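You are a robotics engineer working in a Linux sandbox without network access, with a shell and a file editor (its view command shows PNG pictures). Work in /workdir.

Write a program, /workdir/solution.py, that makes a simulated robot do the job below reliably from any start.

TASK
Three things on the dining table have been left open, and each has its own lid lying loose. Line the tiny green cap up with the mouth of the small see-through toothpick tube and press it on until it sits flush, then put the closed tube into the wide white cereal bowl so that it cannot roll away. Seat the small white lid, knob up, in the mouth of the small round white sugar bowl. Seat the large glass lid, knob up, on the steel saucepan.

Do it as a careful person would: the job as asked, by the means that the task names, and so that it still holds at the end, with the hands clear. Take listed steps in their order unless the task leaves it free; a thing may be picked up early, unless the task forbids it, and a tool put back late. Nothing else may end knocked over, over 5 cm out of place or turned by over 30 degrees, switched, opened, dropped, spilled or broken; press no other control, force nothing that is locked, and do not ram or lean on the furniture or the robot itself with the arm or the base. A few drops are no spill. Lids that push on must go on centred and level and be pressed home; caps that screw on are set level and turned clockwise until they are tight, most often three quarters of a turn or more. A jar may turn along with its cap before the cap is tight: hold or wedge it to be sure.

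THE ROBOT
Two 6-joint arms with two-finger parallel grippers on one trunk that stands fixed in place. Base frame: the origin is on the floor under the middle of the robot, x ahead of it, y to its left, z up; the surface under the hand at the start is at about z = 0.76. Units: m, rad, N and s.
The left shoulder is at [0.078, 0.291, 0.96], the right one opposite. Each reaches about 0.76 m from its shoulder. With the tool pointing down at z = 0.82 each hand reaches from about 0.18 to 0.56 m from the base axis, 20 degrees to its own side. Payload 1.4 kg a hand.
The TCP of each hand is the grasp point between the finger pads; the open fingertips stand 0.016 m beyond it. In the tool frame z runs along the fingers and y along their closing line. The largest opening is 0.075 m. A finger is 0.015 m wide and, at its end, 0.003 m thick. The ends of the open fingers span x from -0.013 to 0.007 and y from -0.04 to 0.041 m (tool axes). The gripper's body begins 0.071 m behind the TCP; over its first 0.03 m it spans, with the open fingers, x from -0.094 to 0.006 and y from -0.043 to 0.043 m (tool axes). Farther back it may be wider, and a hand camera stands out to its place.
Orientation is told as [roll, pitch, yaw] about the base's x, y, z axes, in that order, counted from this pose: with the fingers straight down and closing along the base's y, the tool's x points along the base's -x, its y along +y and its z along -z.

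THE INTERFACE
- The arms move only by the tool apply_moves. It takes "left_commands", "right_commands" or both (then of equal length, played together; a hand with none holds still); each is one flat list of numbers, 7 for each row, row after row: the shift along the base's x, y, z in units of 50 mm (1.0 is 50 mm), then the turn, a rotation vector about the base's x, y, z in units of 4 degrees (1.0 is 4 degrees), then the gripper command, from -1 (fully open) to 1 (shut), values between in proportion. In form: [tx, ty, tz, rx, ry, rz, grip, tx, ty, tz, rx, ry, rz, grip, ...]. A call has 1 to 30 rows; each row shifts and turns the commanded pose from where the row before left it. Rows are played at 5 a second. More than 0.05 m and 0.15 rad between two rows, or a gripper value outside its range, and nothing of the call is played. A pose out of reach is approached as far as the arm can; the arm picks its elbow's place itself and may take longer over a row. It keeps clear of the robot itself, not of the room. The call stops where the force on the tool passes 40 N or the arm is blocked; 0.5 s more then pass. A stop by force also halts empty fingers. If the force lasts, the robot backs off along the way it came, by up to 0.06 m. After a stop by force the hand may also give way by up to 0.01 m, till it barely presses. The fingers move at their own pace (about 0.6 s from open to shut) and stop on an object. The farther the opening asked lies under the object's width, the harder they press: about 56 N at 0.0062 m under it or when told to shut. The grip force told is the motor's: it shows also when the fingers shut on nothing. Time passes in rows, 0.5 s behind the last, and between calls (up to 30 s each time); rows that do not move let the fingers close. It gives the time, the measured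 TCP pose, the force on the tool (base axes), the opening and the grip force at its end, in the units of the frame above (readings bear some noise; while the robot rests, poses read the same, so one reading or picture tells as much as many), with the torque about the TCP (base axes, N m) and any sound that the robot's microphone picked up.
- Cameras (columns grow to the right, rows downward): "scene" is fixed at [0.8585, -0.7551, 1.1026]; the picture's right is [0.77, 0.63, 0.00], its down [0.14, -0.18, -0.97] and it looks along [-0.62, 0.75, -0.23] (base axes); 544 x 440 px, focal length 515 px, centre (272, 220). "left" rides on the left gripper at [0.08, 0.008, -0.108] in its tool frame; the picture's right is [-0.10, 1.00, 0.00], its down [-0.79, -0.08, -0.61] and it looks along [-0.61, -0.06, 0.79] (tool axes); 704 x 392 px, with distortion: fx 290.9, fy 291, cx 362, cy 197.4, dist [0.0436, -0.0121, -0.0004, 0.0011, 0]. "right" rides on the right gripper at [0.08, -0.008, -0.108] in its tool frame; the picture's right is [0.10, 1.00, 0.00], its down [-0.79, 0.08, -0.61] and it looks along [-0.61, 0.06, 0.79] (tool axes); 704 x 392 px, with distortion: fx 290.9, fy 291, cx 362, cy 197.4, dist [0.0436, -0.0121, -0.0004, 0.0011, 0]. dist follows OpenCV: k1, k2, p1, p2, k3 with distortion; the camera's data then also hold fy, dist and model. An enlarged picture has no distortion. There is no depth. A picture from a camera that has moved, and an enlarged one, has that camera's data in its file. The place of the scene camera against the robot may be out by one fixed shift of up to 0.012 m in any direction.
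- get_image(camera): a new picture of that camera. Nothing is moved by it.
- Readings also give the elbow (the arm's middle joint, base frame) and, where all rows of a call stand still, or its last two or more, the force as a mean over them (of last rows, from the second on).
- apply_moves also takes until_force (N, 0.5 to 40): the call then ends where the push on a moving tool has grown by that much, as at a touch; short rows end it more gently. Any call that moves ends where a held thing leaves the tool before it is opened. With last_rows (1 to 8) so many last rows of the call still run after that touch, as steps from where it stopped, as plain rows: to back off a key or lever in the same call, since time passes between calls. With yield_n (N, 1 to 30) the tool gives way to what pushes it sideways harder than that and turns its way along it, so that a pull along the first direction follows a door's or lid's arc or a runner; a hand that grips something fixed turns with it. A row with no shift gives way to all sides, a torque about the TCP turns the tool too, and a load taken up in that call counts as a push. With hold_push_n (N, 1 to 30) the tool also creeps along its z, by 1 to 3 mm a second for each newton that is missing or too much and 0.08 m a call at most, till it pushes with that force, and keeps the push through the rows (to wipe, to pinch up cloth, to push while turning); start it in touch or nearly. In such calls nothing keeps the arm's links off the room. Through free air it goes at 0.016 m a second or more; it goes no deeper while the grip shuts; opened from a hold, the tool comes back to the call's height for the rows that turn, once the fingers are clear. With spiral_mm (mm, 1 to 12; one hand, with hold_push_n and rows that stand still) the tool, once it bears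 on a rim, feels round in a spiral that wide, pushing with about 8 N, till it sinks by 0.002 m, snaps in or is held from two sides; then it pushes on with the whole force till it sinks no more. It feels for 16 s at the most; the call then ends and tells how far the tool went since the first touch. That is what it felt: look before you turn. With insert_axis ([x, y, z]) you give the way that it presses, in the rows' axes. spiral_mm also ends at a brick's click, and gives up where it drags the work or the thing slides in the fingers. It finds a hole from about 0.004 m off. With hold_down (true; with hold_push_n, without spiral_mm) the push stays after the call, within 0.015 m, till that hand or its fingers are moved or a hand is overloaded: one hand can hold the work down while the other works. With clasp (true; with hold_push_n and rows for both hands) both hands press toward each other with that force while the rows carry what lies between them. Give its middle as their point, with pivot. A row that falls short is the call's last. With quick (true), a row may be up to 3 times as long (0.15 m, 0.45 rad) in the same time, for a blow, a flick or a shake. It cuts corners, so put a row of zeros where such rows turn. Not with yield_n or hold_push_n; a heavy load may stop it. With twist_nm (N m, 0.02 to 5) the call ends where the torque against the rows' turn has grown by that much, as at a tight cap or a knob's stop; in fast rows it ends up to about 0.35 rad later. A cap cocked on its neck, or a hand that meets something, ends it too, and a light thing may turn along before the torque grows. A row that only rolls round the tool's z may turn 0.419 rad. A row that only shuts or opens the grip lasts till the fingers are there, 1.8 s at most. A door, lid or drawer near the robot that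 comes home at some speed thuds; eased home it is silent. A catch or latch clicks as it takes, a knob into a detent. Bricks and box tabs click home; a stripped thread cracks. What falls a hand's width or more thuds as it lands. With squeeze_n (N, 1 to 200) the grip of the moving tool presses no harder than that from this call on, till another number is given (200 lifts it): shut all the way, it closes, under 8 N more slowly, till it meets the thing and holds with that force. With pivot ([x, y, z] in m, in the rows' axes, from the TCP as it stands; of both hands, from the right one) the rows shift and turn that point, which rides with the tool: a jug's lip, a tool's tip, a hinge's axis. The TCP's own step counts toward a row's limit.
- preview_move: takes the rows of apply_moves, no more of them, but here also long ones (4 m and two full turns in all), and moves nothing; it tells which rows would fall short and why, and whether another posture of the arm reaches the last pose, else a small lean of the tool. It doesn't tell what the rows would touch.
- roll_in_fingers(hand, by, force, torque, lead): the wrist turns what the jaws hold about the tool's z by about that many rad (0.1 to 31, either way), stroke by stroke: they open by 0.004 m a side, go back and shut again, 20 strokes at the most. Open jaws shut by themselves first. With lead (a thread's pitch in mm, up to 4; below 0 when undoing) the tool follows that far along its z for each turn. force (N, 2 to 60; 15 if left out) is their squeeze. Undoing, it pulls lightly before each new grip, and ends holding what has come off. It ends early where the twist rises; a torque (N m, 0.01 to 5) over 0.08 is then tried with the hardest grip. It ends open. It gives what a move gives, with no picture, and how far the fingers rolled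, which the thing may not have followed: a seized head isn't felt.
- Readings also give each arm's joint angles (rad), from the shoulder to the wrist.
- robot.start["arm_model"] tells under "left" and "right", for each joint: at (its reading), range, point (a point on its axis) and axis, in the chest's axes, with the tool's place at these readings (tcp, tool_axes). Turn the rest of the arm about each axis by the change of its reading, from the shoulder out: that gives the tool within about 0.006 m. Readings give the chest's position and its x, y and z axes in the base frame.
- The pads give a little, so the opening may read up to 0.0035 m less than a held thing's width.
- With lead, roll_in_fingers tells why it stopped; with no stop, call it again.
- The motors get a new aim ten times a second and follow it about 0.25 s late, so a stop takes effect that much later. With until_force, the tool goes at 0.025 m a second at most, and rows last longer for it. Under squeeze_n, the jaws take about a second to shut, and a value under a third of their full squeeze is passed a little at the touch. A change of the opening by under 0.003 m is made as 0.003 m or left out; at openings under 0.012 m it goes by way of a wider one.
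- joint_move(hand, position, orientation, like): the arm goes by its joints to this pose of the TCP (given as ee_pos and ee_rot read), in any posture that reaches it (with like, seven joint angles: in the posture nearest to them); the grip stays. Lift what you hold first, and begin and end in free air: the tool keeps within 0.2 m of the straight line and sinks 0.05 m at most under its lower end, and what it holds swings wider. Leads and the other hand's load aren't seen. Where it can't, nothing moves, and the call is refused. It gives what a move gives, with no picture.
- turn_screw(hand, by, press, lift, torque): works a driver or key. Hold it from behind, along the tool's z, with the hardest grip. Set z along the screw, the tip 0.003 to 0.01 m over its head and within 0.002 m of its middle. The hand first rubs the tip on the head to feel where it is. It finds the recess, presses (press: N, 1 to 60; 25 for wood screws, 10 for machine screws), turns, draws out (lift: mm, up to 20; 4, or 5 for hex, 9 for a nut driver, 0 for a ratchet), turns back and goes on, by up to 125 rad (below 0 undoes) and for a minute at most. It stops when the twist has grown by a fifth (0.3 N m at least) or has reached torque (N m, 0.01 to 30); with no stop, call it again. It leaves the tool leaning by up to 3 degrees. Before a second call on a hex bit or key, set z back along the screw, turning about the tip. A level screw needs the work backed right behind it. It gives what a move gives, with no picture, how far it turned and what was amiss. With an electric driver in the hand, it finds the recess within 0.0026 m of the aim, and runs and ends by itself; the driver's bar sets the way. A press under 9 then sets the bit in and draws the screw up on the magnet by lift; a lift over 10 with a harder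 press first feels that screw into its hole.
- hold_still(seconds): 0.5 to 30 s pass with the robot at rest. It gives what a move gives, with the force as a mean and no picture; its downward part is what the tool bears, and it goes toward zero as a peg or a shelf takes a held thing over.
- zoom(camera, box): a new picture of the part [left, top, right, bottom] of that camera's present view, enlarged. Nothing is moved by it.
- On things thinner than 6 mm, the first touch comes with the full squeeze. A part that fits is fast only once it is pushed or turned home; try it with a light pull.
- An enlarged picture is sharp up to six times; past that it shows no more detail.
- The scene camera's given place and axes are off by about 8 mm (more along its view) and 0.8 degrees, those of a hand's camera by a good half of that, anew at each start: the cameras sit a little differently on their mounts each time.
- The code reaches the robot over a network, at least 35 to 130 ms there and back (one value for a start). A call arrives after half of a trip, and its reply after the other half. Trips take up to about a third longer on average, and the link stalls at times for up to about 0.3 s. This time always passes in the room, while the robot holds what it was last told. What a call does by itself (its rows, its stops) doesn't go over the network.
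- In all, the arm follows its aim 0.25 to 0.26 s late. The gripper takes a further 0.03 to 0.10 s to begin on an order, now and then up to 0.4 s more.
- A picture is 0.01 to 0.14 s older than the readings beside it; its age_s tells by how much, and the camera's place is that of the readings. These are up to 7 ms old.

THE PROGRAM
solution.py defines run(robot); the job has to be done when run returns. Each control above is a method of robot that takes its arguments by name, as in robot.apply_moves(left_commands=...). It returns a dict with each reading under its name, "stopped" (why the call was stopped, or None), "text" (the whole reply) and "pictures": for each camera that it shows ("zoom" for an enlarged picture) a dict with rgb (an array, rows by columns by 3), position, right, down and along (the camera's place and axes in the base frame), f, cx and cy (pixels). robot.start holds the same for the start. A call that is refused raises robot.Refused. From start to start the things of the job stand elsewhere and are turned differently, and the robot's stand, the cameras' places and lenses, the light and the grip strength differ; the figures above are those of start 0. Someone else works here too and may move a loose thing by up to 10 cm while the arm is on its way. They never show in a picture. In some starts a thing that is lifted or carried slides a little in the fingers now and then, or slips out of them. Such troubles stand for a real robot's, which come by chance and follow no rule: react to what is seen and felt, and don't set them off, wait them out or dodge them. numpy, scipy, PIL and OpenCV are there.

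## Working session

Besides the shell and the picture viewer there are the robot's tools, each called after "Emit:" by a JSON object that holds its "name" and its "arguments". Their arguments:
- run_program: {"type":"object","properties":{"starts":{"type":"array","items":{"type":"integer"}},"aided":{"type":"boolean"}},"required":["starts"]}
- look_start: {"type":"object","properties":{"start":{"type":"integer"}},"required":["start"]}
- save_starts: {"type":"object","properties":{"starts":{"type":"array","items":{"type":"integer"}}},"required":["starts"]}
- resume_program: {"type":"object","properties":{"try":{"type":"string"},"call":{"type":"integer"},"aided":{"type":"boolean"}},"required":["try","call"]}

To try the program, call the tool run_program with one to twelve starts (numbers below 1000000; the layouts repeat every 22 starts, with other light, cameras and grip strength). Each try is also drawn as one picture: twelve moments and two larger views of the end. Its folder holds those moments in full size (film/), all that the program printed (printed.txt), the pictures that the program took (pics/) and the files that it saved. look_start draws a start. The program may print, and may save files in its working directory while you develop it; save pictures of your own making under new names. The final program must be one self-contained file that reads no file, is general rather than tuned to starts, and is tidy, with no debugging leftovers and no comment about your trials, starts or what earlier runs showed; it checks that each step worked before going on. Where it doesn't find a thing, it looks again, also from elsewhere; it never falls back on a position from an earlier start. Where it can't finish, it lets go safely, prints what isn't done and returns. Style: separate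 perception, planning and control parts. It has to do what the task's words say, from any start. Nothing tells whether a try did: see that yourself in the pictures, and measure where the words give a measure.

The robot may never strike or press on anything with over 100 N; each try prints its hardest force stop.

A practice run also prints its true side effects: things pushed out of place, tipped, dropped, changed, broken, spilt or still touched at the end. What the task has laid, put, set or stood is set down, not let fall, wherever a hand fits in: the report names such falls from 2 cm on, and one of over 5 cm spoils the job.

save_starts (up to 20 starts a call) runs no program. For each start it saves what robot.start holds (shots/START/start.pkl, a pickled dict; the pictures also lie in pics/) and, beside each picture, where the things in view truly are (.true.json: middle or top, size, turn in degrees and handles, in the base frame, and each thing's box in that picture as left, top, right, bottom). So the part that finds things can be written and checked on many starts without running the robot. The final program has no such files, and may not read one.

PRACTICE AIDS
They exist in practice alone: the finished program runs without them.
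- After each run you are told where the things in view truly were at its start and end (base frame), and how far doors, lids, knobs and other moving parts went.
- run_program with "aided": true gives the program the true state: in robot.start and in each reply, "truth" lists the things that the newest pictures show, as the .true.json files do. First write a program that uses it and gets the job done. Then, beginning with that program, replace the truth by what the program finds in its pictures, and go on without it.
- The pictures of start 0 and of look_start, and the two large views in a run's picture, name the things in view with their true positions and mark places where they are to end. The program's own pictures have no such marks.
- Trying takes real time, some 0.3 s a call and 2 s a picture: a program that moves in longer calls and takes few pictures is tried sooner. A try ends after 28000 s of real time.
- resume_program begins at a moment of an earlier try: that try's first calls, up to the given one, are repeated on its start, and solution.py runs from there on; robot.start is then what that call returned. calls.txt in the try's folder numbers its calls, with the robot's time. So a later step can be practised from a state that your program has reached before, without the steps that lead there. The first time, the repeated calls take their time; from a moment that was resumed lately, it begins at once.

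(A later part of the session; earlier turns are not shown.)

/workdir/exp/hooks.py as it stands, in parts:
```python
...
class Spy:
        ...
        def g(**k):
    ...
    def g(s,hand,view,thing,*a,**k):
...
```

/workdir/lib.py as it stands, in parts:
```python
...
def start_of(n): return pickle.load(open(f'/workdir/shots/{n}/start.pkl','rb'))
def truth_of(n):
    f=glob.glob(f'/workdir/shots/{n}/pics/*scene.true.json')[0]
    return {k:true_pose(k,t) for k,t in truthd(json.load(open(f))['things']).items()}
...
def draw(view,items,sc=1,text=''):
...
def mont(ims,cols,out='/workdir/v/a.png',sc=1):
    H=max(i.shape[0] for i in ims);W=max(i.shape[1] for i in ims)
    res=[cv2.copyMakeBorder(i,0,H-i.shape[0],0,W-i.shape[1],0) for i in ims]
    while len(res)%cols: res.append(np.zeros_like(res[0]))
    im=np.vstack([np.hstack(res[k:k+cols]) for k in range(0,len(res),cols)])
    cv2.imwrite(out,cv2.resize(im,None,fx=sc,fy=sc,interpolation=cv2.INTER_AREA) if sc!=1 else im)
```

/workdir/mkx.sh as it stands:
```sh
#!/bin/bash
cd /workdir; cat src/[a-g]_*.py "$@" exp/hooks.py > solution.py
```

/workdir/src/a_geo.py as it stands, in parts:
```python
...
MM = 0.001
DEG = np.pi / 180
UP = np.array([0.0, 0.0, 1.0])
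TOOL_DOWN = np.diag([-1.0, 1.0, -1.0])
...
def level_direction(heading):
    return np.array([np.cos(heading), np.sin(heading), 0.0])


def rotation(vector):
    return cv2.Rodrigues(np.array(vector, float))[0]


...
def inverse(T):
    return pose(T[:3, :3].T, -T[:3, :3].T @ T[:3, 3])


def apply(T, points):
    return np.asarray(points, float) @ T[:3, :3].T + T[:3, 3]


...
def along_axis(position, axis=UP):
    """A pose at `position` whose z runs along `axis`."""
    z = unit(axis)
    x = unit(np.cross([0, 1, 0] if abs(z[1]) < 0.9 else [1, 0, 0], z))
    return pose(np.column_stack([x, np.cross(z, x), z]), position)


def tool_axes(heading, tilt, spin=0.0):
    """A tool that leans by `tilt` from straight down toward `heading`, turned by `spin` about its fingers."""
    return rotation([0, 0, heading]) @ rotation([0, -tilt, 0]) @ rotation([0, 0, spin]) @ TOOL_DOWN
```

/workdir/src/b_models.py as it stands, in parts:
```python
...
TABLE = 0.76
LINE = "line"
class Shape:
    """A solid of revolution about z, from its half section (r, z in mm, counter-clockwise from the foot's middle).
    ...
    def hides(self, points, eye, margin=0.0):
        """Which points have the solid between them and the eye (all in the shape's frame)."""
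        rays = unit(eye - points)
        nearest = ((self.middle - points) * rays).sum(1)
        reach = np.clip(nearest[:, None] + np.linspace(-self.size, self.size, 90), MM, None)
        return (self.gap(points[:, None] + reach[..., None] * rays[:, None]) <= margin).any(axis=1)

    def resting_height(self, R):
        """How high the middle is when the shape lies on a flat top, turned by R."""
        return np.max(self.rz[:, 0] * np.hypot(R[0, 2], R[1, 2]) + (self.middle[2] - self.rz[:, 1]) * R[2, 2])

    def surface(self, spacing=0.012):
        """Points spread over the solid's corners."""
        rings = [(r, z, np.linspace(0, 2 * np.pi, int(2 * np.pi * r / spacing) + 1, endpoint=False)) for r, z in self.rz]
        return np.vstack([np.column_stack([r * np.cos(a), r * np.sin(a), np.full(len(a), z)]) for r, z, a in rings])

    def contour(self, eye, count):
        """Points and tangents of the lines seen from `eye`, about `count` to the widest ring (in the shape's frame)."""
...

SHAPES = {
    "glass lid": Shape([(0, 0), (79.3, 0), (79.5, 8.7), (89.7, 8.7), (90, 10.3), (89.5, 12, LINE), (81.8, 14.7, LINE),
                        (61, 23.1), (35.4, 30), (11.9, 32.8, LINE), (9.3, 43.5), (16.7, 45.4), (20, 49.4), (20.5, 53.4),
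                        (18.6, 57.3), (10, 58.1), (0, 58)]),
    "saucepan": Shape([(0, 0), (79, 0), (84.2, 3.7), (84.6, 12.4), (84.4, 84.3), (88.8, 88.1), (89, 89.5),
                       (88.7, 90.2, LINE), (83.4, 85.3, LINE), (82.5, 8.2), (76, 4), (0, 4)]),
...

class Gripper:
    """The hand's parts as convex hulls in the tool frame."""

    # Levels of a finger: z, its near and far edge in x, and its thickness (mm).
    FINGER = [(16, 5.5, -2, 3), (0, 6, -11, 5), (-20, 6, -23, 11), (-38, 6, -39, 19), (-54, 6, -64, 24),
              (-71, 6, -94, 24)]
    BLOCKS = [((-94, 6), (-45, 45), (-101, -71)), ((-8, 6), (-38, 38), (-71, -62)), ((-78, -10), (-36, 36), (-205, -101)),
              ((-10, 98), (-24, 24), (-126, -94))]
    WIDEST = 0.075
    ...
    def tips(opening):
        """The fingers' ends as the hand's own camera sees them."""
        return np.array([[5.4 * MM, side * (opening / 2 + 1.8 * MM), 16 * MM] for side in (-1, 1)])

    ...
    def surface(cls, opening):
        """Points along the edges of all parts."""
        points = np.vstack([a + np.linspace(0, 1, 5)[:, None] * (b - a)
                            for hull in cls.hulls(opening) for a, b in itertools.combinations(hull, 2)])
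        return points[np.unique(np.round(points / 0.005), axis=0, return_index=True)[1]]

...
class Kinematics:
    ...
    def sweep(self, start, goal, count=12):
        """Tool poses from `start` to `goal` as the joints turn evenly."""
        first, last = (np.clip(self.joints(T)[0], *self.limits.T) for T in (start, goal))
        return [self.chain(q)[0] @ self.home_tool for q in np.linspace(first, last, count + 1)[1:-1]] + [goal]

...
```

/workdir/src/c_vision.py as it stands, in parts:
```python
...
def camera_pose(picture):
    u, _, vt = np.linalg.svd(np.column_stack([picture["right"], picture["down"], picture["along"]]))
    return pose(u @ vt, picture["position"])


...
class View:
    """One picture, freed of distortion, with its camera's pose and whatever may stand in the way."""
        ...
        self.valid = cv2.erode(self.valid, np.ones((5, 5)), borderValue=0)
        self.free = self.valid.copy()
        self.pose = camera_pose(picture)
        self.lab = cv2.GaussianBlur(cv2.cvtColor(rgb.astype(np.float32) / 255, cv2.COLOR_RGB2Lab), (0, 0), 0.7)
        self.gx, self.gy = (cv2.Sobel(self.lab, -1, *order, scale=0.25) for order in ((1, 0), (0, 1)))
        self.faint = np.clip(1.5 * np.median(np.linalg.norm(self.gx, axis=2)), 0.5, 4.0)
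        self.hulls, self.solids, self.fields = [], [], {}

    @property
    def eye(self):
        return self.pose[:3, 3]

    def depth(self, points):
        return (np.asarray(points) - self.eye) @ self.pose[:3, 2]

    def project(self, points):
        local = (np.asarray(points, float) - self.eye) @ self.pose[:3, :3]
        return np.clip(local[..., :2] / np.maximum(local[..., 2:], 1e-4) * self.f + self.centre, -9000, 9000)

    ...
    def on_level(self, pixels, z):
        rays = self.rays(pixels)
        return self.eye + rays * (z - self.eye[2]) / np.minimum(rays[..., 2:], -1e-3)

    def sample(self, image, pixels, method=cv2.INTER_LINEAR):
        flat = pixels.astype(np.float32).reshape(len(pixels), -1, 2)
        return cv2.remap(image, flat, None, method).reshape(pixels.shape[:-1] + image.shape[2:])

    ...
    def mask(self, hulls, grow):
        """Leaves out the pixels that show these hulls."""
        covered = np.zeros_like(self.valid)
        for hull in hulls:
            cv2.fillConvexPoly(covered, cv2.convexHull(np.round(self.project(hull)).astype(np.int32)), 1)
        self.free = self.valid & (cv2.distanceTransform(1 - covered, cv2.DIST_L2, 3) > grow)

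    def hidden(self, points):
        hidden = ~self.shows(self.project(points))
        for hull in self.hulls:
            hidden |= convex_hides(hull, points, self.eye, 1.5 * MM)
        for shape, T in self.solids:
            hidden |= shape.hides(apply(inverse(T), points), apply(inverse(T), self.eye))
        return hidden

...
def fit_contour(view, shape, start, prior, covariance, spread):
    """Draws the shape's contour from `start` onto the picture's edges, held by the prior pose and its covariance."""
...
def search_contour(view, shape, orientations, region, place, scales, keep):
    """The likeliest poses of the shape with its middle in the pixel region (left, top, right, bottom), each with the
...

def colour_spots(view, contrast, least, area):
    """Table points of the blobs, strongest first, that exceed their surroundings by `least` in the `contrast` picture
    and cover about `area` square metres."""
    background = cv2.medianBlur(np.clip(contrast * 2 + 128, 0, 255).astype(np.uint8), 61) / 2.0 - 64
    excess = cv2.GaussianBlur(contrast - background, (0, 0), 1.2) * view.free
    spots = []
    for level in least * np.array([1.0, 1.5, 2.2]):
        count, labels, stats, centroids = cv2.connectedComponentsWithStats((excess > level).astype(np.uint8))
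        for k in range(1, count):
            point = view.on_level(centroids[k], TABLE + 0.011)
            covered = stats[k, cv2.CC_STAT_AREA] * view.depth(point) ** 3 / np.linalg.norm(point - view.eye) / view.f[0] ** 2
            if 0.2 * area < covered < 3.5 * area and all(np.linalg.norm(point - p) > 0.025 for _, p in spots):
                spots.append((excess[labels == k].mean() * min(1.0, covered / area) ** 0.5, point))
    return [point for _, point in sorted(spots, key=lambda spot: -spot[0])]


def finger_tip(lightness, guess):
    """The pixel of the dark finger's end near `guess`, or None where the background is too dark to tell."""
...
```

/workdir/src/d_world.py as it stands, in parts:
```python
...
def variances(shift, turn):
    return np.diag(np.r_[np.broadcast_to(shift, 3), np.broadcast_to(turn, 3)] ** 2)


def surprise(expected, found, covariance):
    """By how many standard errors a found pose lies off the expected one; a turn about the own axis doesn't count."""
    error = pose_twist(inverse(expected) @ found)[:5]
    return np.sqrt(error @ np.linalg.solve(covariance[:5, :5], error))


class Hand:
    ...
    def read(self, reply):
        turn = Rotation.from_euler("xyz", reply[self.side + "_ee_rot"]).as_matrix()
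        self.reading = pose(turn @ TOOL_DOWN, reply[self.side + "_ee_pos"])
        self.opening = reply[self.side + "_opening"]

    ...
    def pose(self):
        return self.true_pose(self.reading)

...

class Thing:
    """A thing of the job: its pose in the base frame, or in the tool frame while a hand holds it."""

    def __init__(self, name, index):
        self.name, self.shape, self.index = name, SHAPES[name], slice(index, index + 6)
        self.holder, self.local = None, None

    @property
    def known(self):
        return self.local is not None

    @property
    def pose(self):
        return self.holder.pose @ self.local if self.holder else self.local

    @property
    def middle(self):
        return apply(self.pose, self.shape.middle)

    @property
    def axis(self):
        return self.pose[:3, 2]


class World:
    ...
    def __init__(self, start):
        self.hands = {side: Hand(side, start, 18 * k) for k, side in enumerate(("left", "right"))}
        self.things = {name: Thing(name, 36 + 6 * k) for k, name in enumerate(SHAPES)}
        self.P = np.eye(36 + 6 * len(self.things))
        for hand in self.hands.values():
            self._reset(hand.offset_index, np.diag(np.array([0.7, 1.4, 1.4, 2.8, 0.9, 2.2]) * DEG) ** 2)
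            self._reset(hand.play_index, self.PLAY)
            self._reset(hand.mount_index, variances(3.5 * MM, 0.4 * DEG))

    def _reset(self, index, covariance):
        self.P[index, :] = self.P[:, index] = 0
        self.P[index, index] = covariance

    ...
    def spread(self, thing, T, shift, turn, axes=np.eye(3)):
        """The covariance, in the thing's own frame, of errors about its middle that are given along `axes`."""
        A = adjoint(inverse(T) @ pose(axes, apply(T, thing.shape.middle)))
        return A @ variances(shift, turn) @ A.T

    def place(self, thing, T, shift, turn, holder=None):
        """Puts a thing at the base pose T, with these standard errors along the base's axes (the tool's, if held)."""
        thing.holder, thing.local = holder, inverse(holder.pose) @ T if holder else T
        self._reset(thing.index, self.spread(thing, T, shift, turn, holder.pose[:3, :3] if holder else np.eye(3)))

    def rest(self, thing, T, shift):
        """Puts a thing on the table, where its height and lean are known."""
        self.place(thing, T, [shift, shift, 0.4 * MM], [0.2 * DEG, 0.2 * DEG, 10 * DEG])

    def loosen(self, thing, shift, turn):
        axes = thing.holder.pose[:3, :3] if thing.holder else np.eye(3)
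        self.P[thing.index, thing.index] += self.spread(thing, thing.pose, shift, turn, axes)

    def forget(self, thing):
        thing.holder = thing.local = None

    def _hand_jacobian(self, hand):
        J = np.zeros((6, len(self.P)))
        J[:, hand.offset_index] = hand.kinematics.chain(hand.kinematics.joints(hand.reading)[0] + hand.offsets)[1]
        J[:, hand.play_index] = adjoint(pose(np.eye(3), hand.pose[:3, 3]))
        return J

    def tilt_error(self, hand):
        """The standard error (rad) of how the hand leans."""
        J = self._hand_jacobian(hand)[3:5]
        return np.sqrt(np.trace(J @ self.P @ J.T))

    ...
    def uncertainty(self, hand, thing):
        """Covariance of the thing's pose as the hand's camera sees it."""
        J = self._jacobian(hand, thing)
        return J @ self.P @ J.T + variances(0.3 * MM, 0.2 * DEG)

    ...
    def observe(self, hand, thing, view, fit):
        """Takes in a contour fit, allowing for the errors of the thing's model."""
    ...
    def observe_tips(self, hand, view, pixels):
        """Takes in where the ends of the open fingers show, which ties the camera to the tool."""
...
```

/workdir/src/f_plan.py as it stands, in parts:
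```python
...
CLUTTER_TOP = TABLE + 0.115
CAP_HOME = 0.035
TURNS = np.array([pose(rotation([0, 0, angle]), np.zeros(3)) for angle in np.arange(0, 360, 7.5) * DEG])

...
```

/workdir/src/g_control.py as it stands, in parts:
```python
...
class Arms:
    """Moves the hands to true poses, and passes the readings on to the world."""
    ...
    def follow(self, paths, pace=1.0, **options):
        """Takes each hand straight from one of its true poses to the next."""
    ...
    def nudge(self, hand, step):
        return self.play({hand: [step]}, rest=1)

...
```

```bash
cd /workdir; python3 - <<'E'
s=open('src/b_models.py').read()
a=s.index('SHAPES = {'); b=s.index('class Gripper')
s=s[:a]+'''# What is known of a kind of thing beforehand: its shape; the ways it can rest on the table; a ring on it (r, z in mm)
# with the range of its lightness against the table's; for small things, the Lab colour by which they stand out; and
# its weight (N).
Kind = namedtuple("Kind", "shape rests tone colour weight", defaults=(None, None, 0.0))

UPRIGHT = [np.eye(3)]
LYING = [along_axis(np.zeros(3), level_direction(heading * DEG))[:3, :3] for heading in range(0, 360, 15)]
GREEN, BEIGE = np.array([0, -0.2, 0]), np.array([0, 0, 0.4])
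TUBE_BODY = [(0, 0), (10.55, 0, LINE), (10.55, 15.1), (10.9, 15.15, LINE), (10.9, 34.35, LINE), (10.55, 34.4),
             (10.55, 35.4)]
CAP_HOME = 35.6 * MM

KINDS = {
    "cereal bowl": Kind(Shape([
        (0, 0), (33.5, 0), (33.8, 6.2), (45.2, 13.5), (57.5, 25), (67.5, 40.8), (73, 56.8), (74.4, 66.2), (73.7, 68.1),
        (72.6, 68.2), (71.5, 67), (69.6, 57), (63.7, 42), (53.7, 27.2), (41.8, 16.2), (25, 8), (0, 7.3)]),
        UPRIGHT, (62, 42, 0.55, 9)),
    "saucepan": Kind(Shape([
        (0, 0), (79, 0), (84.2, 3.7), (84.6, 12.4), (84.4, 84.3), (88.8, 88.1), (89, 89.5), (88.7, 90.2, LINE),
        (83.4, 85.3, LINE), (82.5, 8.2), (76, 4), (0, 4)]),
        UPRIGHT, (81, 60, 0, 0.9)),
    "glass lid": Kind(Shape([
        (0, 0), (79.3, 0), (79.5, 8.7), (89.7, 8.7), (90, 10.3), (89.5, 12, LINE), (81.8, 14.7, LINE), (61, 23.1),
        (35.4, 30), (11.9, 32.8, LINE), (9.3, 43.5), (16.7, 45.4), (20, 49.4), (20.5, 53.4), (18.6, 57.3), (10, 58.1),
        (0, 58)]),
        UPRIGHT, (15, 59, 0, 0.55), weight=3.0),
    "sugar bowl": Kind(Shape([
        (0, 0), (28.7, 0), (29.9, 2.9), (31, 6.5), (37.8, 15), (43, 24.8), (44.5, 33.6), (42.4, 44.3), (38.1, 56.5),
        (37.7, 59), (39, 61.5), (38.6, 63.8), (37.1, 65), (35.5, 64.6), (34.5, 62.4), (34.8, 57.2), (40.9, 34.2),
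        (27.9, 10.1), (0, 8.1)]),
        UPRIGHT, (43, 47, 0.55, 9)),
    "sugar lid": Kind(Shape([
        (0, 0), (33, 0), (33.2, 7.1), (38.6, 7.1), (39, 8.7), (38.1, 10.1), (29.9, 14.1), (19.9, 17.9), (7.9, 20.6),
        (5.2, 23.3), (5.3, 26.1), (8.9, 27.8), (9.8, 30.9), (8.6, 34.2), (5.4, 35.9), (0, 36.1)]),
        UPRIGHT, (25, 17.5, 0.65, 9), weight=0.7),
    "cap": Kind(Shape([(0, 16), (9.1, 16), (9.1, 0, LINE), (11.2, 0, LINE), (11.2, 17.05), (10.65, 17.75, LINE), (0, 17.75)]),
                UPRIGHT + [TOOL_DOWN] + LYING, colour=GREEN),
    "tube": Kind(Shape(TUBE_BODY + [(9.05, 35.4, LINE), (9.05, 49.5, LINE), (7.75, 49.5, LINE), (7.75, 36), (0, 36)]),
                 LYING + UPRIGHT + [TOOL_DOWN], colour=BEIGE),
    "closed tube": Kind(Shape(TUBE_BODY + [(11.2, 35.6, LINE), (11.2, 52.65), (10.65, 53.35, LINE), (0, 53.35)]),
                        LYING + UPRIGHT + [TOOL_DOWN], colour=GREEN),
}


'''+s[b:]
open('src/b_models.py','w').write(s)

s=open('src/d_world.py').read()
a=s.index('class Thing:'); b=s.index('    @property\n    def known')
s=s[:a]+'''class Thing:
    """A thing of the job. Its pose is kept in the base frame, or in the tool frame while a hand holds it. A thing that
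    is no longer `sure` keeps its last pose, as an obstacle, until it is found again."""

    def __init__(self, name, index):
        self.name, self.kind, self.index = name, KINDS[name], slice(index, index + 6)
        self.shape, self.small = self.kind.shape, self.kind.colour is not None
        self.holder, self.local, self.sure = None, None, False

'''+s[b:]
s=s.replace('enumerate(SHAPES)','enumerate(KINDS)')
a=s.index('    def place('); b=s.index('    def _hand_jacobian')
s=s[:a]+'''    def place(self, thing, T, shift, turn, holder=None):
        """Puts a thing at the base pose T, with these standard errors along the base's axes (the tool's, if held)."""
        thing.holder, thing.local, thing.sure = holder, inverse(holder.pose) @ T if holder else T, True
        self._reset(thing.index, self.spread(thing, T, shift, turn, holder.pose[:3, :3] if holder else np.eye(3)))

    def rest(self, thing, T, shift):
        """Puts a thing on the table, where its height and lean are known."""
        self.place(thing, T, [shift, shift, 0.4 * MM], [0.2 * DEG, 0.2 * DEG, 10 * DEG])

    def forget(self, thing):
        thing.holder, thing.local, thing.sure = None, None, False

    def loosen(self, thing, amount=1.0):
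        """Allows for a slide between the fingers, or a nudge on the table."""
        if thing.holder:
            slack = self.spread(thing, thing.pose, np.array([4, 0.2, 4]) * MM, np.array([1.5, 8, 1.5]) * DEG, thing.holder.pose[:3, :3])
        else:
            slack = self.spread(thing, thing.pose, np.array([6, 6, 0]) * MM, np.array([0, 0, 8]) * DEG)
        self.P[thing.index, thing.index] += amount ** 2 * slack

    def jolt(self, hand):
        """Allows for the arm's bending under a change of load, which its readings don't show."""
        self.P[hand.play_index, hand.play_index] += variances(2.5 * MM, 0.6 * DEG)

'''+s[b:]
open('src/d_world.py','w').write(s)
s=open('src/f_plan.py').read().replace('CAP_HOME = 0.035\n',''); open('src/f_plan.py','w').write(s)
s=open('src/c_vision.py').read()
s=s.replace('''def colour_spots(view, contrast, least, area):
    """Table points of the blobs, strongest first, that exceed their surroundings by `least` in the `contrast` picture
    and cover about `area` square metres."""
    background = cv2.medianBlur(np.clip(contrast * 2 + 128, 0, 255).astype(np.uint8), 61) / 2.0 - 64
''','''def colour_spots(view, colour, area=4e-4):
    """Table points of the blobs, strongest first, that stand out from their surroundings by a colour (its product with
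    their Lab values is greater by 1 or more) and cover about `area` square metres."""
    contrast = (view.lab @ colour).astype(np.float32)
    background = (cv2.medianBlur(np.clip(contrast * 6 + 128, 0, 255).astype(np.uint8), 61) - 128.0) / 6
''').replace('for level in least * np.array([1.0, 1.5, 2.2]):','for level in (1.0, 1.5, 2.2):')
open('src/c_vision.py','w').write(s)
E
cat > src/e_eyes.py <<'E'
# ---------------------------------------------------------------------------------------------------------------------
# Perception: looking for the things and keeping track of them
# ---------------------------------------------------------------------------------------------------------------------

Proposal = namedtuple("Proposal", "thing resting fit")


def quality_of(fit):
    return fit.quality if fit else 0.0


def best_fit(fits):
    return max(fits, key=quality_of, default=None)


def in_work_area(point):
    return 0.15 < point[0] < 0.88 and abs(point[1]) < 0.62


class Eyes:
    """Takes pictures with the hands' cameras and brings the world up to date from them."""

    FAIR, GOOD = 0.48, 0.68

    def __init__(self, robot, world):
        self.robot, self.world = robot, world
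        self.wide = {hand: View(robot.start["pictures"][side]) for side, hand in world.hands.items()}
        self.tip_views = dict.fromkeys(self.wide, 0)

    def take(self, hand, points=None, border=0.0):
        """A picture from the hand's camera: whole, or enlarged so as to show `points` and a border (m) round them."""
        wide = self.wide[hand]
        wide.pose, size = hand.camera, np.array(wide.valid.shape[::-1])
        if points is not None:
            pixels, pad = wide.project(points), border * wide.f[0] / max(np.mean(wide.depth(points)), 0.05)
            low, high = np.clip([pixels.min(axis=0) - pad, pixels.max(axis=0) + pad], 0, size)
            half = size / 2 * max(np.max((high - low) / size), 1 / 6)
            if half[0] < 0.42 * size[0]:
                middle = np.clip((low + high) / 2, half, size - half)
                box = [int(value) for value in np.r_[middle - half, middle + half]]
                return self._open(hand, self.robot.zoom(camera=hand.side, box=box)["pictures"]["zoom"])
        view = self._open(hand, self.robot.get_image(camera=hand.side)["pictures"][hand.side])
        self.calibrate(hand, view)
        return view

    def _open(self, hand, picture):
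        hand.reading = camera_pose(picture) @ inverse(hand.given_mount)
        return View(picture)

    def calibrate(self, hand, view):
        """Ties the camera to the tool by the ends of the open fingers, in the first few pictures that show them."""
        if self.tip_views[hand] >= 3 or hand.opening < Gripper.WIDEST - MM:
            return
        view.pose = hand.camera
        guesses = view.project(apply(hand.pose, Gripper.tips(hand.opening)))
        found = [finger_tip(view.lab[..., 0], guess) for guess in guesses]
        if all(tip is not None for tip in found) and self.world.observe_tips(hand, view, found):
            self.tip_views[hand] += 1

    def _aim(self, hand, view, thing):
        """Gives the view its camera's best known pose, and all that may hide the thing."""
        view.pose = hand.camera
        hulls = {other: [apply(other.pose, hull) for hull in Gripper.hulls(other.opening)] for other in self.wide}
        own = hulls.pop(hand)[:-2]
        view.hulls = [hull for parts in hulls.values() for hull in parts]
        view.solids = [(other.shape, other.pose) for other in self.world.things.values() if other.sure and other is not thing]
        if thing.holder is hand and thing.small:
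            view.hulls += own
            view.mask([], 0)
        else:
            view.mask(own, view.f[0] * (0.008 if self.tip_views[hand] else 0.03))

    def _fit(self, view, thing, start, covariance, spread):
        """A convincing fit of the thing's contour that agrees with what is believed of its pose, or None."""
        fit = fit_contour(view, thing.shape, start, thing.pose, covariance, spread)
        if quality_of(fit) > self.FAIR and fit.coverage > 0.2 and surprise(thing.pose, fit.pose, covariance) < 4.5:
            return fit

    def _match(self, hand, view, thing):
        """The best fit within the present uncertainty of the thing's pose."""
        shape, R, depth = thing.shape, thing.pose[:3, :3], view.depth(thing.middle)
        covariance = self.world.uncertainty(hand, thing)
        J = (view.pose[:3, :2].T @ R) @ np.hstack([np.eye(3), np.cross(np.eye(3), shape.middle).T])
        scatter = np.sqrt(np.linalg.eigvalsh(J @ covariance @ J.T)[-1]) * view.f[0] / depth
        starts = [(thing.pose, min(scatter, 4.0))]
        if scatter > 2.5:
            centre, reach = view.project(thing.middle), 3 * scatter + 4
            sizes, directions = np.linalg.eigh(covariance[3:5, 3:5])
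            lean = np.r_[directions[:, 1] * np.sqrt(sizes[1]), 0]
            leans = (-2, -1, 0, 1, 2) if np.linalg.norm(lean) > 3 * DEG else (0,)

            def place(pixels):
                rays = view.rays(pixels)
                return view.eye + rays * depth / (rays @ view.pose[:3, 2])[..., None]

            starts += search_contour(view, shape, [R @ rotation(k * lean) for k in leans], np.r_[centre - reach, centre + reach],
                                     place, (0.95, 1, 1.05), 3)
        return best_fit([self._fit(view, thing, start, covariance, 1.5 * spread) for start, spread in starts])

    def _shown(self, view, thing):
        """The share of the thing's contour that the view should show."""
        if view.depth(thing.middle) < 0.05:
            return 0.0
        points = view.contour(thing.shape, thing.pose)[0]
        return 1 - view.hidden(points).mean() if len(points) else 0.0

    def track(self, hand, view, thing):
        """Finds the thing about where it is believed to be, if need be after allowing for a slide or a nudge.
        Returns whether it was there."""
        self._aim(hand, view, thing)
        if self._shown(view, thing) < 0.15:
            return False
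        fit = self._match(hand, view, thing)
        if quality_of(fit) < self.GOOD:
            before = self.world.P.copy()
            self.world.loosen(thing)
            self.world.jolt(hand)
            wider = self._match(hand, view, thing)
            if quality_of(wider) > max(quality_of(fit), self.FAIR) + 0.06:
                fit = wider
            else:
                self.world.P = before
        if fit:
            self.world.observe(hand, thing, view, fit)
            thing.sure = True
        return bool(fit)

    def _toned_right(self, view, thing, T):
        """Whether the thing at T would be about as light or dark against the table as its kind is."""
        def lightness(points):
            points = points[~view.hidden(points)]
            return view.sample(view.lab[..., 0], view.project(points)) if len(points) else np.zeros(0)

        r, z, low, high = thing.kind.tone
        around = np.array([level_direction(heading * DEG) for heading in range(0, 360, 10)])
        ring = around * r * MM + UP * z * MM
        own = lightness(apply(T, ring[~thing.shape.hides(ring, apply(inverse(T), view.eye))]))
        table = lightness(apply(T, around * 1.5 * thing.shape.radius))
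        return len(own) > 3 and len(table) > 3 and low <= np.percentile(own, 30) / np.median(table) <= high

    def propose(self, hand, view, thing, region=None):
        """The best match for a thing lying on the table, in the whole picture or a pixel region of it, or None."""
        shape, found = thing.shape, []
        before = thing.holder, thing.local, thing.sure, self.world.P.copy()
        self._aim(hand, view, thing)
        region = np.r_[0, 0, view.valid.shape[::-1]] if region is None else region
        scales = (0.92, 1, 1.08) if self.world.tilt_error(hand) > 1.5 * DEG else (1,)
        for height, rests in itertools.groupby(thing.kind.rests, lambda R: round(shape.resting_height(R), 4)):
            def place(pixels):
                return view.on_level(pixels, TABLE + height)

            rests = list(rests)
            for start, blur in search_contour(view, shape, rests, region, place, scales, 6 if rests[1:] else 4):
                middle = place(view.project(apply(start, shape.middle)))
                resting = pose(start[:3, :3], middle - start[:3, :3] @ shape.middle)
                self.world.rest(thing, resting, 0.03)
                fit = self._fit(view, thing, start, self.world.uncertainty(hand, thing), 1.5 * blur)
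                if fit and in_work_area(middle) and (thing.small or self._toned_right(view, thing, fit.pose)):
                    found.append(Proposal(thing, resting, fit))
        thing.holder, thing.local, thing.sure, self.world.P = before
        return max(found, key=lambda proposal: proposal.fit.quality, default=None)

    def _accept(self, hand, view, proposal):
        self.world.rest(proposal.thing, proposal.resting, 0.03)
        self.world.observe(hand, proposal.thing, view, proposal.fit)

    def _place_taken(self, proposal):
        return any(np.linalg.norm((other.middle - proposal.resting[:3, 3])[:2]) < 0.75 * (other.shape.radius + proposal.thing.shape.radius)
                   for other in self.world.things.values() if other.sure and not other.small and not other.holder)

    def review(self, hand, view):
        """Checks all the larger things that a whole picture should show, and seeks those that are missing."""
        large = [thing for thing in self.world.things.values() if not thing.small and not thing.holder]
        for thing in large:
            if thing.known and not self.track(hand, view, thing) and self._shown(view, thing) > 0.55:
                thing.sure = False
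        proposals = [self.propose(hand, view, thing) for thing in large if not thing.sure]
        for proposal in sorted(filter(None, proposals), key=lambda proposal: -proposal.fit.quality):
            if proposal.fit.quality > self.FAIR + 0.08 and not self._place_taken(proposal):
                self._accept(hand, view, proposal)

    def _region(self, view, point, reach):
        centre, reach = view.project(point), reach * view.f[0] / view.depth(point)
        return np.r_[centre - reach, centre + reach]

    def likely_spots(self, hand, view, thing):
        """Where a whole picture may show a small thing: spots of its colour, those with the best contour first."""
        self._aim(hand, view, thing)
        spots = [spot for spot in colour_spots(view, thing.kind.colour) if in_work_area(spot) and not view.hidden(spot[None])[0]][:8]
        proposals = [self.propose(hand, view, thing, self._region(view, spot, 0.4 * thing.shape.size)) for spot in spots]
        merits = [quality_of(proposal and proposal.fit) - 0.02 * rank for rank, proposal in enumerate(proposals)]
        return [spots[k] for k in np.argsort(merits)[::-1]]

    def seek(self, hand, view, thing):
        """Seeks a small thing in enlarged pictures of the likeliest spots."""
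        for spot in self.likely_spots(hand, view, thing)[:3]:
            close = self.take(hand, spot[None], 1.7 * thing.shape.size)
            close.pose = hand.camera
            proposal = self.propose(hand, close, thing, self._region(close, spot, 0.8 * thing.shape.size))
            if proposal and proposal.fit.quality > self.FAIR + 0.08:
                return self._accept(hand, close, proposal)

    def glance(self, hand, *wanted):
        """Takes a whole picture, reviews it, and seeks the wanted small things that are missing."""
        view = self.take(hand)
        self.review(hand, view)
        for thing in wanted:
            if thing.small and not thing.sure:
                self.seek(hand, view, thing)

    def inspect(self, hand, *things):
        """Takes a close picture of the things. Returns, for each, whether it was there."""
        view = self.take(hand, np.vstack([apply(thing.pose, thing.shape.surface()) for thing in things]), 0.01)
        return [self.track(hand, view, thing) for thing in things]


E
cat > t16.py <<'E'
exec(open('/workdir/lib.py').read())
class F: pass
for n in range(int(sys.argv[1]),int(sys.argv[2])):
    st=start_of(n); tr=truth_of(n); rb=F(); rb.start=st; W=World(st); E=Eyes(rb,W); out=[]; t0=time.time()
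    acc=E._accept
    def _acc(h,v,p): acc(h,v,p); p.thing.q=f'{h.side[0]}{p.fit.quality*100:.0f}'
    E._accept=_acc
    for s,h in W.hands.items():
        v=E.wide[h]; E.calibrate(h,v); E.review(h,v)
    for k,t in W.things.items():
        if not t.small: out.append(f"{t.q}{'' if t.sure else '?'}:{np.linalg.norm((t.pose-tr[k])[:2,3])*1000:<3.0f}" if t.known and k in tr else ('  --   ' if not t.known else t.q+'!!'))
    for s,h in W.hands.items():
        v=E.wide[h]
        for k in('cap','tube'):
            if k not in tr: out.append('?'); continue
            sp=E.likely_spots(h,v,W.things[k]); m=apply(tr[k],KINDS[k].shape.middle); r=[i for i,p in enumerate(sp) if np.linalg.norm(p-m)<0.03]
            out.append(f"{k[0]}{r[0] if r else '-'}/{len(sp)}")
    print(f'{n:2d}',*out,f'{time.time()-t0:.0f}s',flush=True)
E
export OMP_NUM_THREADS=1 OPENBLAS_NUM_THREADS=1; timeout 560 python3 t16.py 0 11 > v/o1.txt & timeout 560 python3 t16.py 11 22 > v/o2.txt; wait; cat v/o1.txt v/o2.txt
```

```text
 0 r81:11    --    l63:16  l78:14  l75:15  c0/3 t0/8 c-/0 t1/4 11s
 1   --    r59:34  l57:29    --    l81:27  c0/1 t-/5 c0/1 t1/8 11s
 2 l90:7     --      --    l68:6   l60:7   c0/1 t2/8 c0/1 t2/6 10s
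 3 r64:63    --      --      --    l65:42  c0/1 t-/8 c-/1 t-/8 11s
 4 r78:3     --      --    l80:5   l80:7   c0/1 t0/6 c0/1 t2/6 10s
 5 l66:357 r69:68    --    l65:35  l82:26  c0/1 t-/2 c-/1 t-/8 9s
 6 l88:10  l63:14  r70:10  l68:25  l86:12  c0/3 t-/7 c0/2 t3/8 11s
 7 l83:10  r71:16  l57:16    --    l82:6   c0/2 t0/4 c0/1 t2/5 10s
 8 l77:13  r77:46  l57:25    --    l72:19  c0/1 t-/1 c-/1 t6/8 11s
 9 r74:36  r69:57    --      --    l82:26  c0/1 t5/8 c-/1 t-/3 12s
10 l89:2     --    l56:8     --    l82:0   c0/1 t1/6 c-/0 t-/7 10s
11   --      --    r76:5   l59:8   l77:4   c0/1 t-/7 c-/1 t2/4 10s
12 r80:9   l73:5   l62?:20  r69:9   l79:10  c0/1 t-/8 c-/1 t0/8 13s
13 l86:12  l66:16  l84:14  r79:15  l65:15  c0/4 t0/4 c0/2 t0/6 10s
14 l80:17  l62:13  l61:13  l61:25  l82:20  c0/2 t0/5 c-/0 t1/6 10s
15 l81:14  l65:9     --    r76:23  l83:16  c0/1 t-/8 c0/1 t0/8 11s
16 l86:5   r69:15  r74:4   r66:6   l80:15  c0/1 t0/3 c-/0 t-/4 9s
17 l84:10  l63:16    --    l73:8   l82:9   c0/2 t3/8 c0/1 t4/7 10s
18   --      --    l69:9     --    l80:28  c0/1 t-/8 c-/1 t-/8 12s
19   --    l60:6   l69:1   l67:13  l79:11  c0/1 t-/4 c0/1 t-/7 10s
20 l88:5     --    l57:11    --    l84:3   c0/1 t4/8 c-/0 t0/7 11s
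21 r72:39    --    l57:9   l74:21  l85:172 c0/1 t-/5 c-/0 t-/8 12s
```

```bash
cd /workdir; cat > t17.py <<'E'
exec(open('/workdir/lib.py').read())
class F: pass
ims=[]
for a in sys.argv[1:]:
    n=int(a[:-1]); st=start_of(n); tr=truth_of(n); rb=F(); rb.start=st; W=World(st); E=Eyes(rb,W)
    for s,h in W.hands.items():
        v=E.wide[h]; E.calibrate(h,v); E.review(h,v)
        if s[0]==a[-1]:
            v.pose=h.camera; im=draw(v,[(t.shape,t.pose) for t in W.things.values() if t.known],1,a)
            for t in W.things.values():
                if t.known: cv2.putText(im,t.name,tuple(v.project(t.middle).astype(int)),0,0.4,(0,255,0),1)
            for i,p in enumerate(colour_spots(v,BEIGE)[:8]): cv2.putText(im,str(i),tuple(v.project(p).astype(int)+[6,0]),0,0.4,(255,0,0),1)
            ims.append(im); break
mont(ims,2)
E
python3 t17.py 5l 21l 3r 18l 9r 19r && echo ok
```

```text
ok
```

View /workdir/v/a.png

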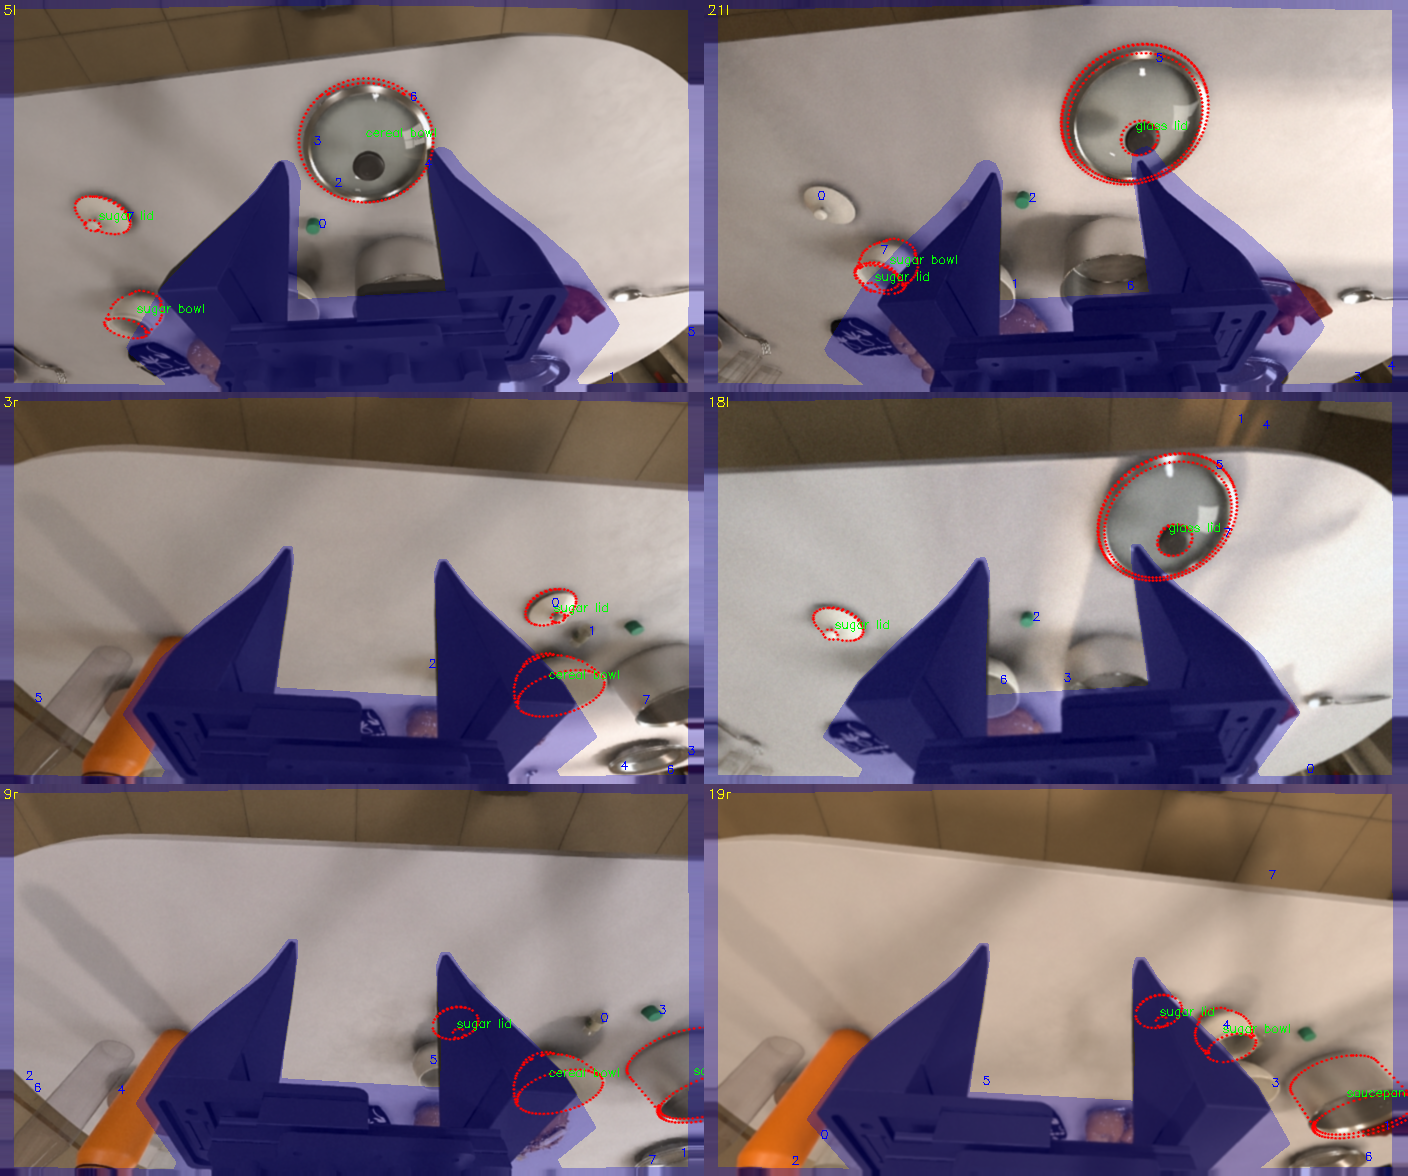

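```bash
cd /workdir; cat > exp/e8.py <<'E'
def run(robot):
    W=World(robot.start); A=Arms(robot,W); out=[]
    for x,y,z,hd,tl in((0.40,0.20,1.04,-15,25),(0.33,0.17,1.04,-30,0),(0.42,0.33,1.04,5,20)):
        A.follow({h:h.kinematics.sweep(h.pose,pose(tool_axes(sg*hd*DEG,tl*DEG),[x,sg*y,z])) for h,sg in zip(W.hands.values(),(1,-1))})
        for s,h in W.hands.items():
            r=robot.get_image(camera=s); out.append((s,{k+e:v for k,g in W.hands.items() for e,v in(('_ee_pos',g.reading[:3,3]),('_ee_rot',Rotation.from_matrix(g.reading[:3,:3]@TOOL_DOWN.T).as_euler('xyz')),('_opening',g.opening))},r['pictures'][s]))
    pickle.dump(out,open('views.pkl','wb'))
E
./mkx.sh exp/e8.py
```

```text
(no output)
```

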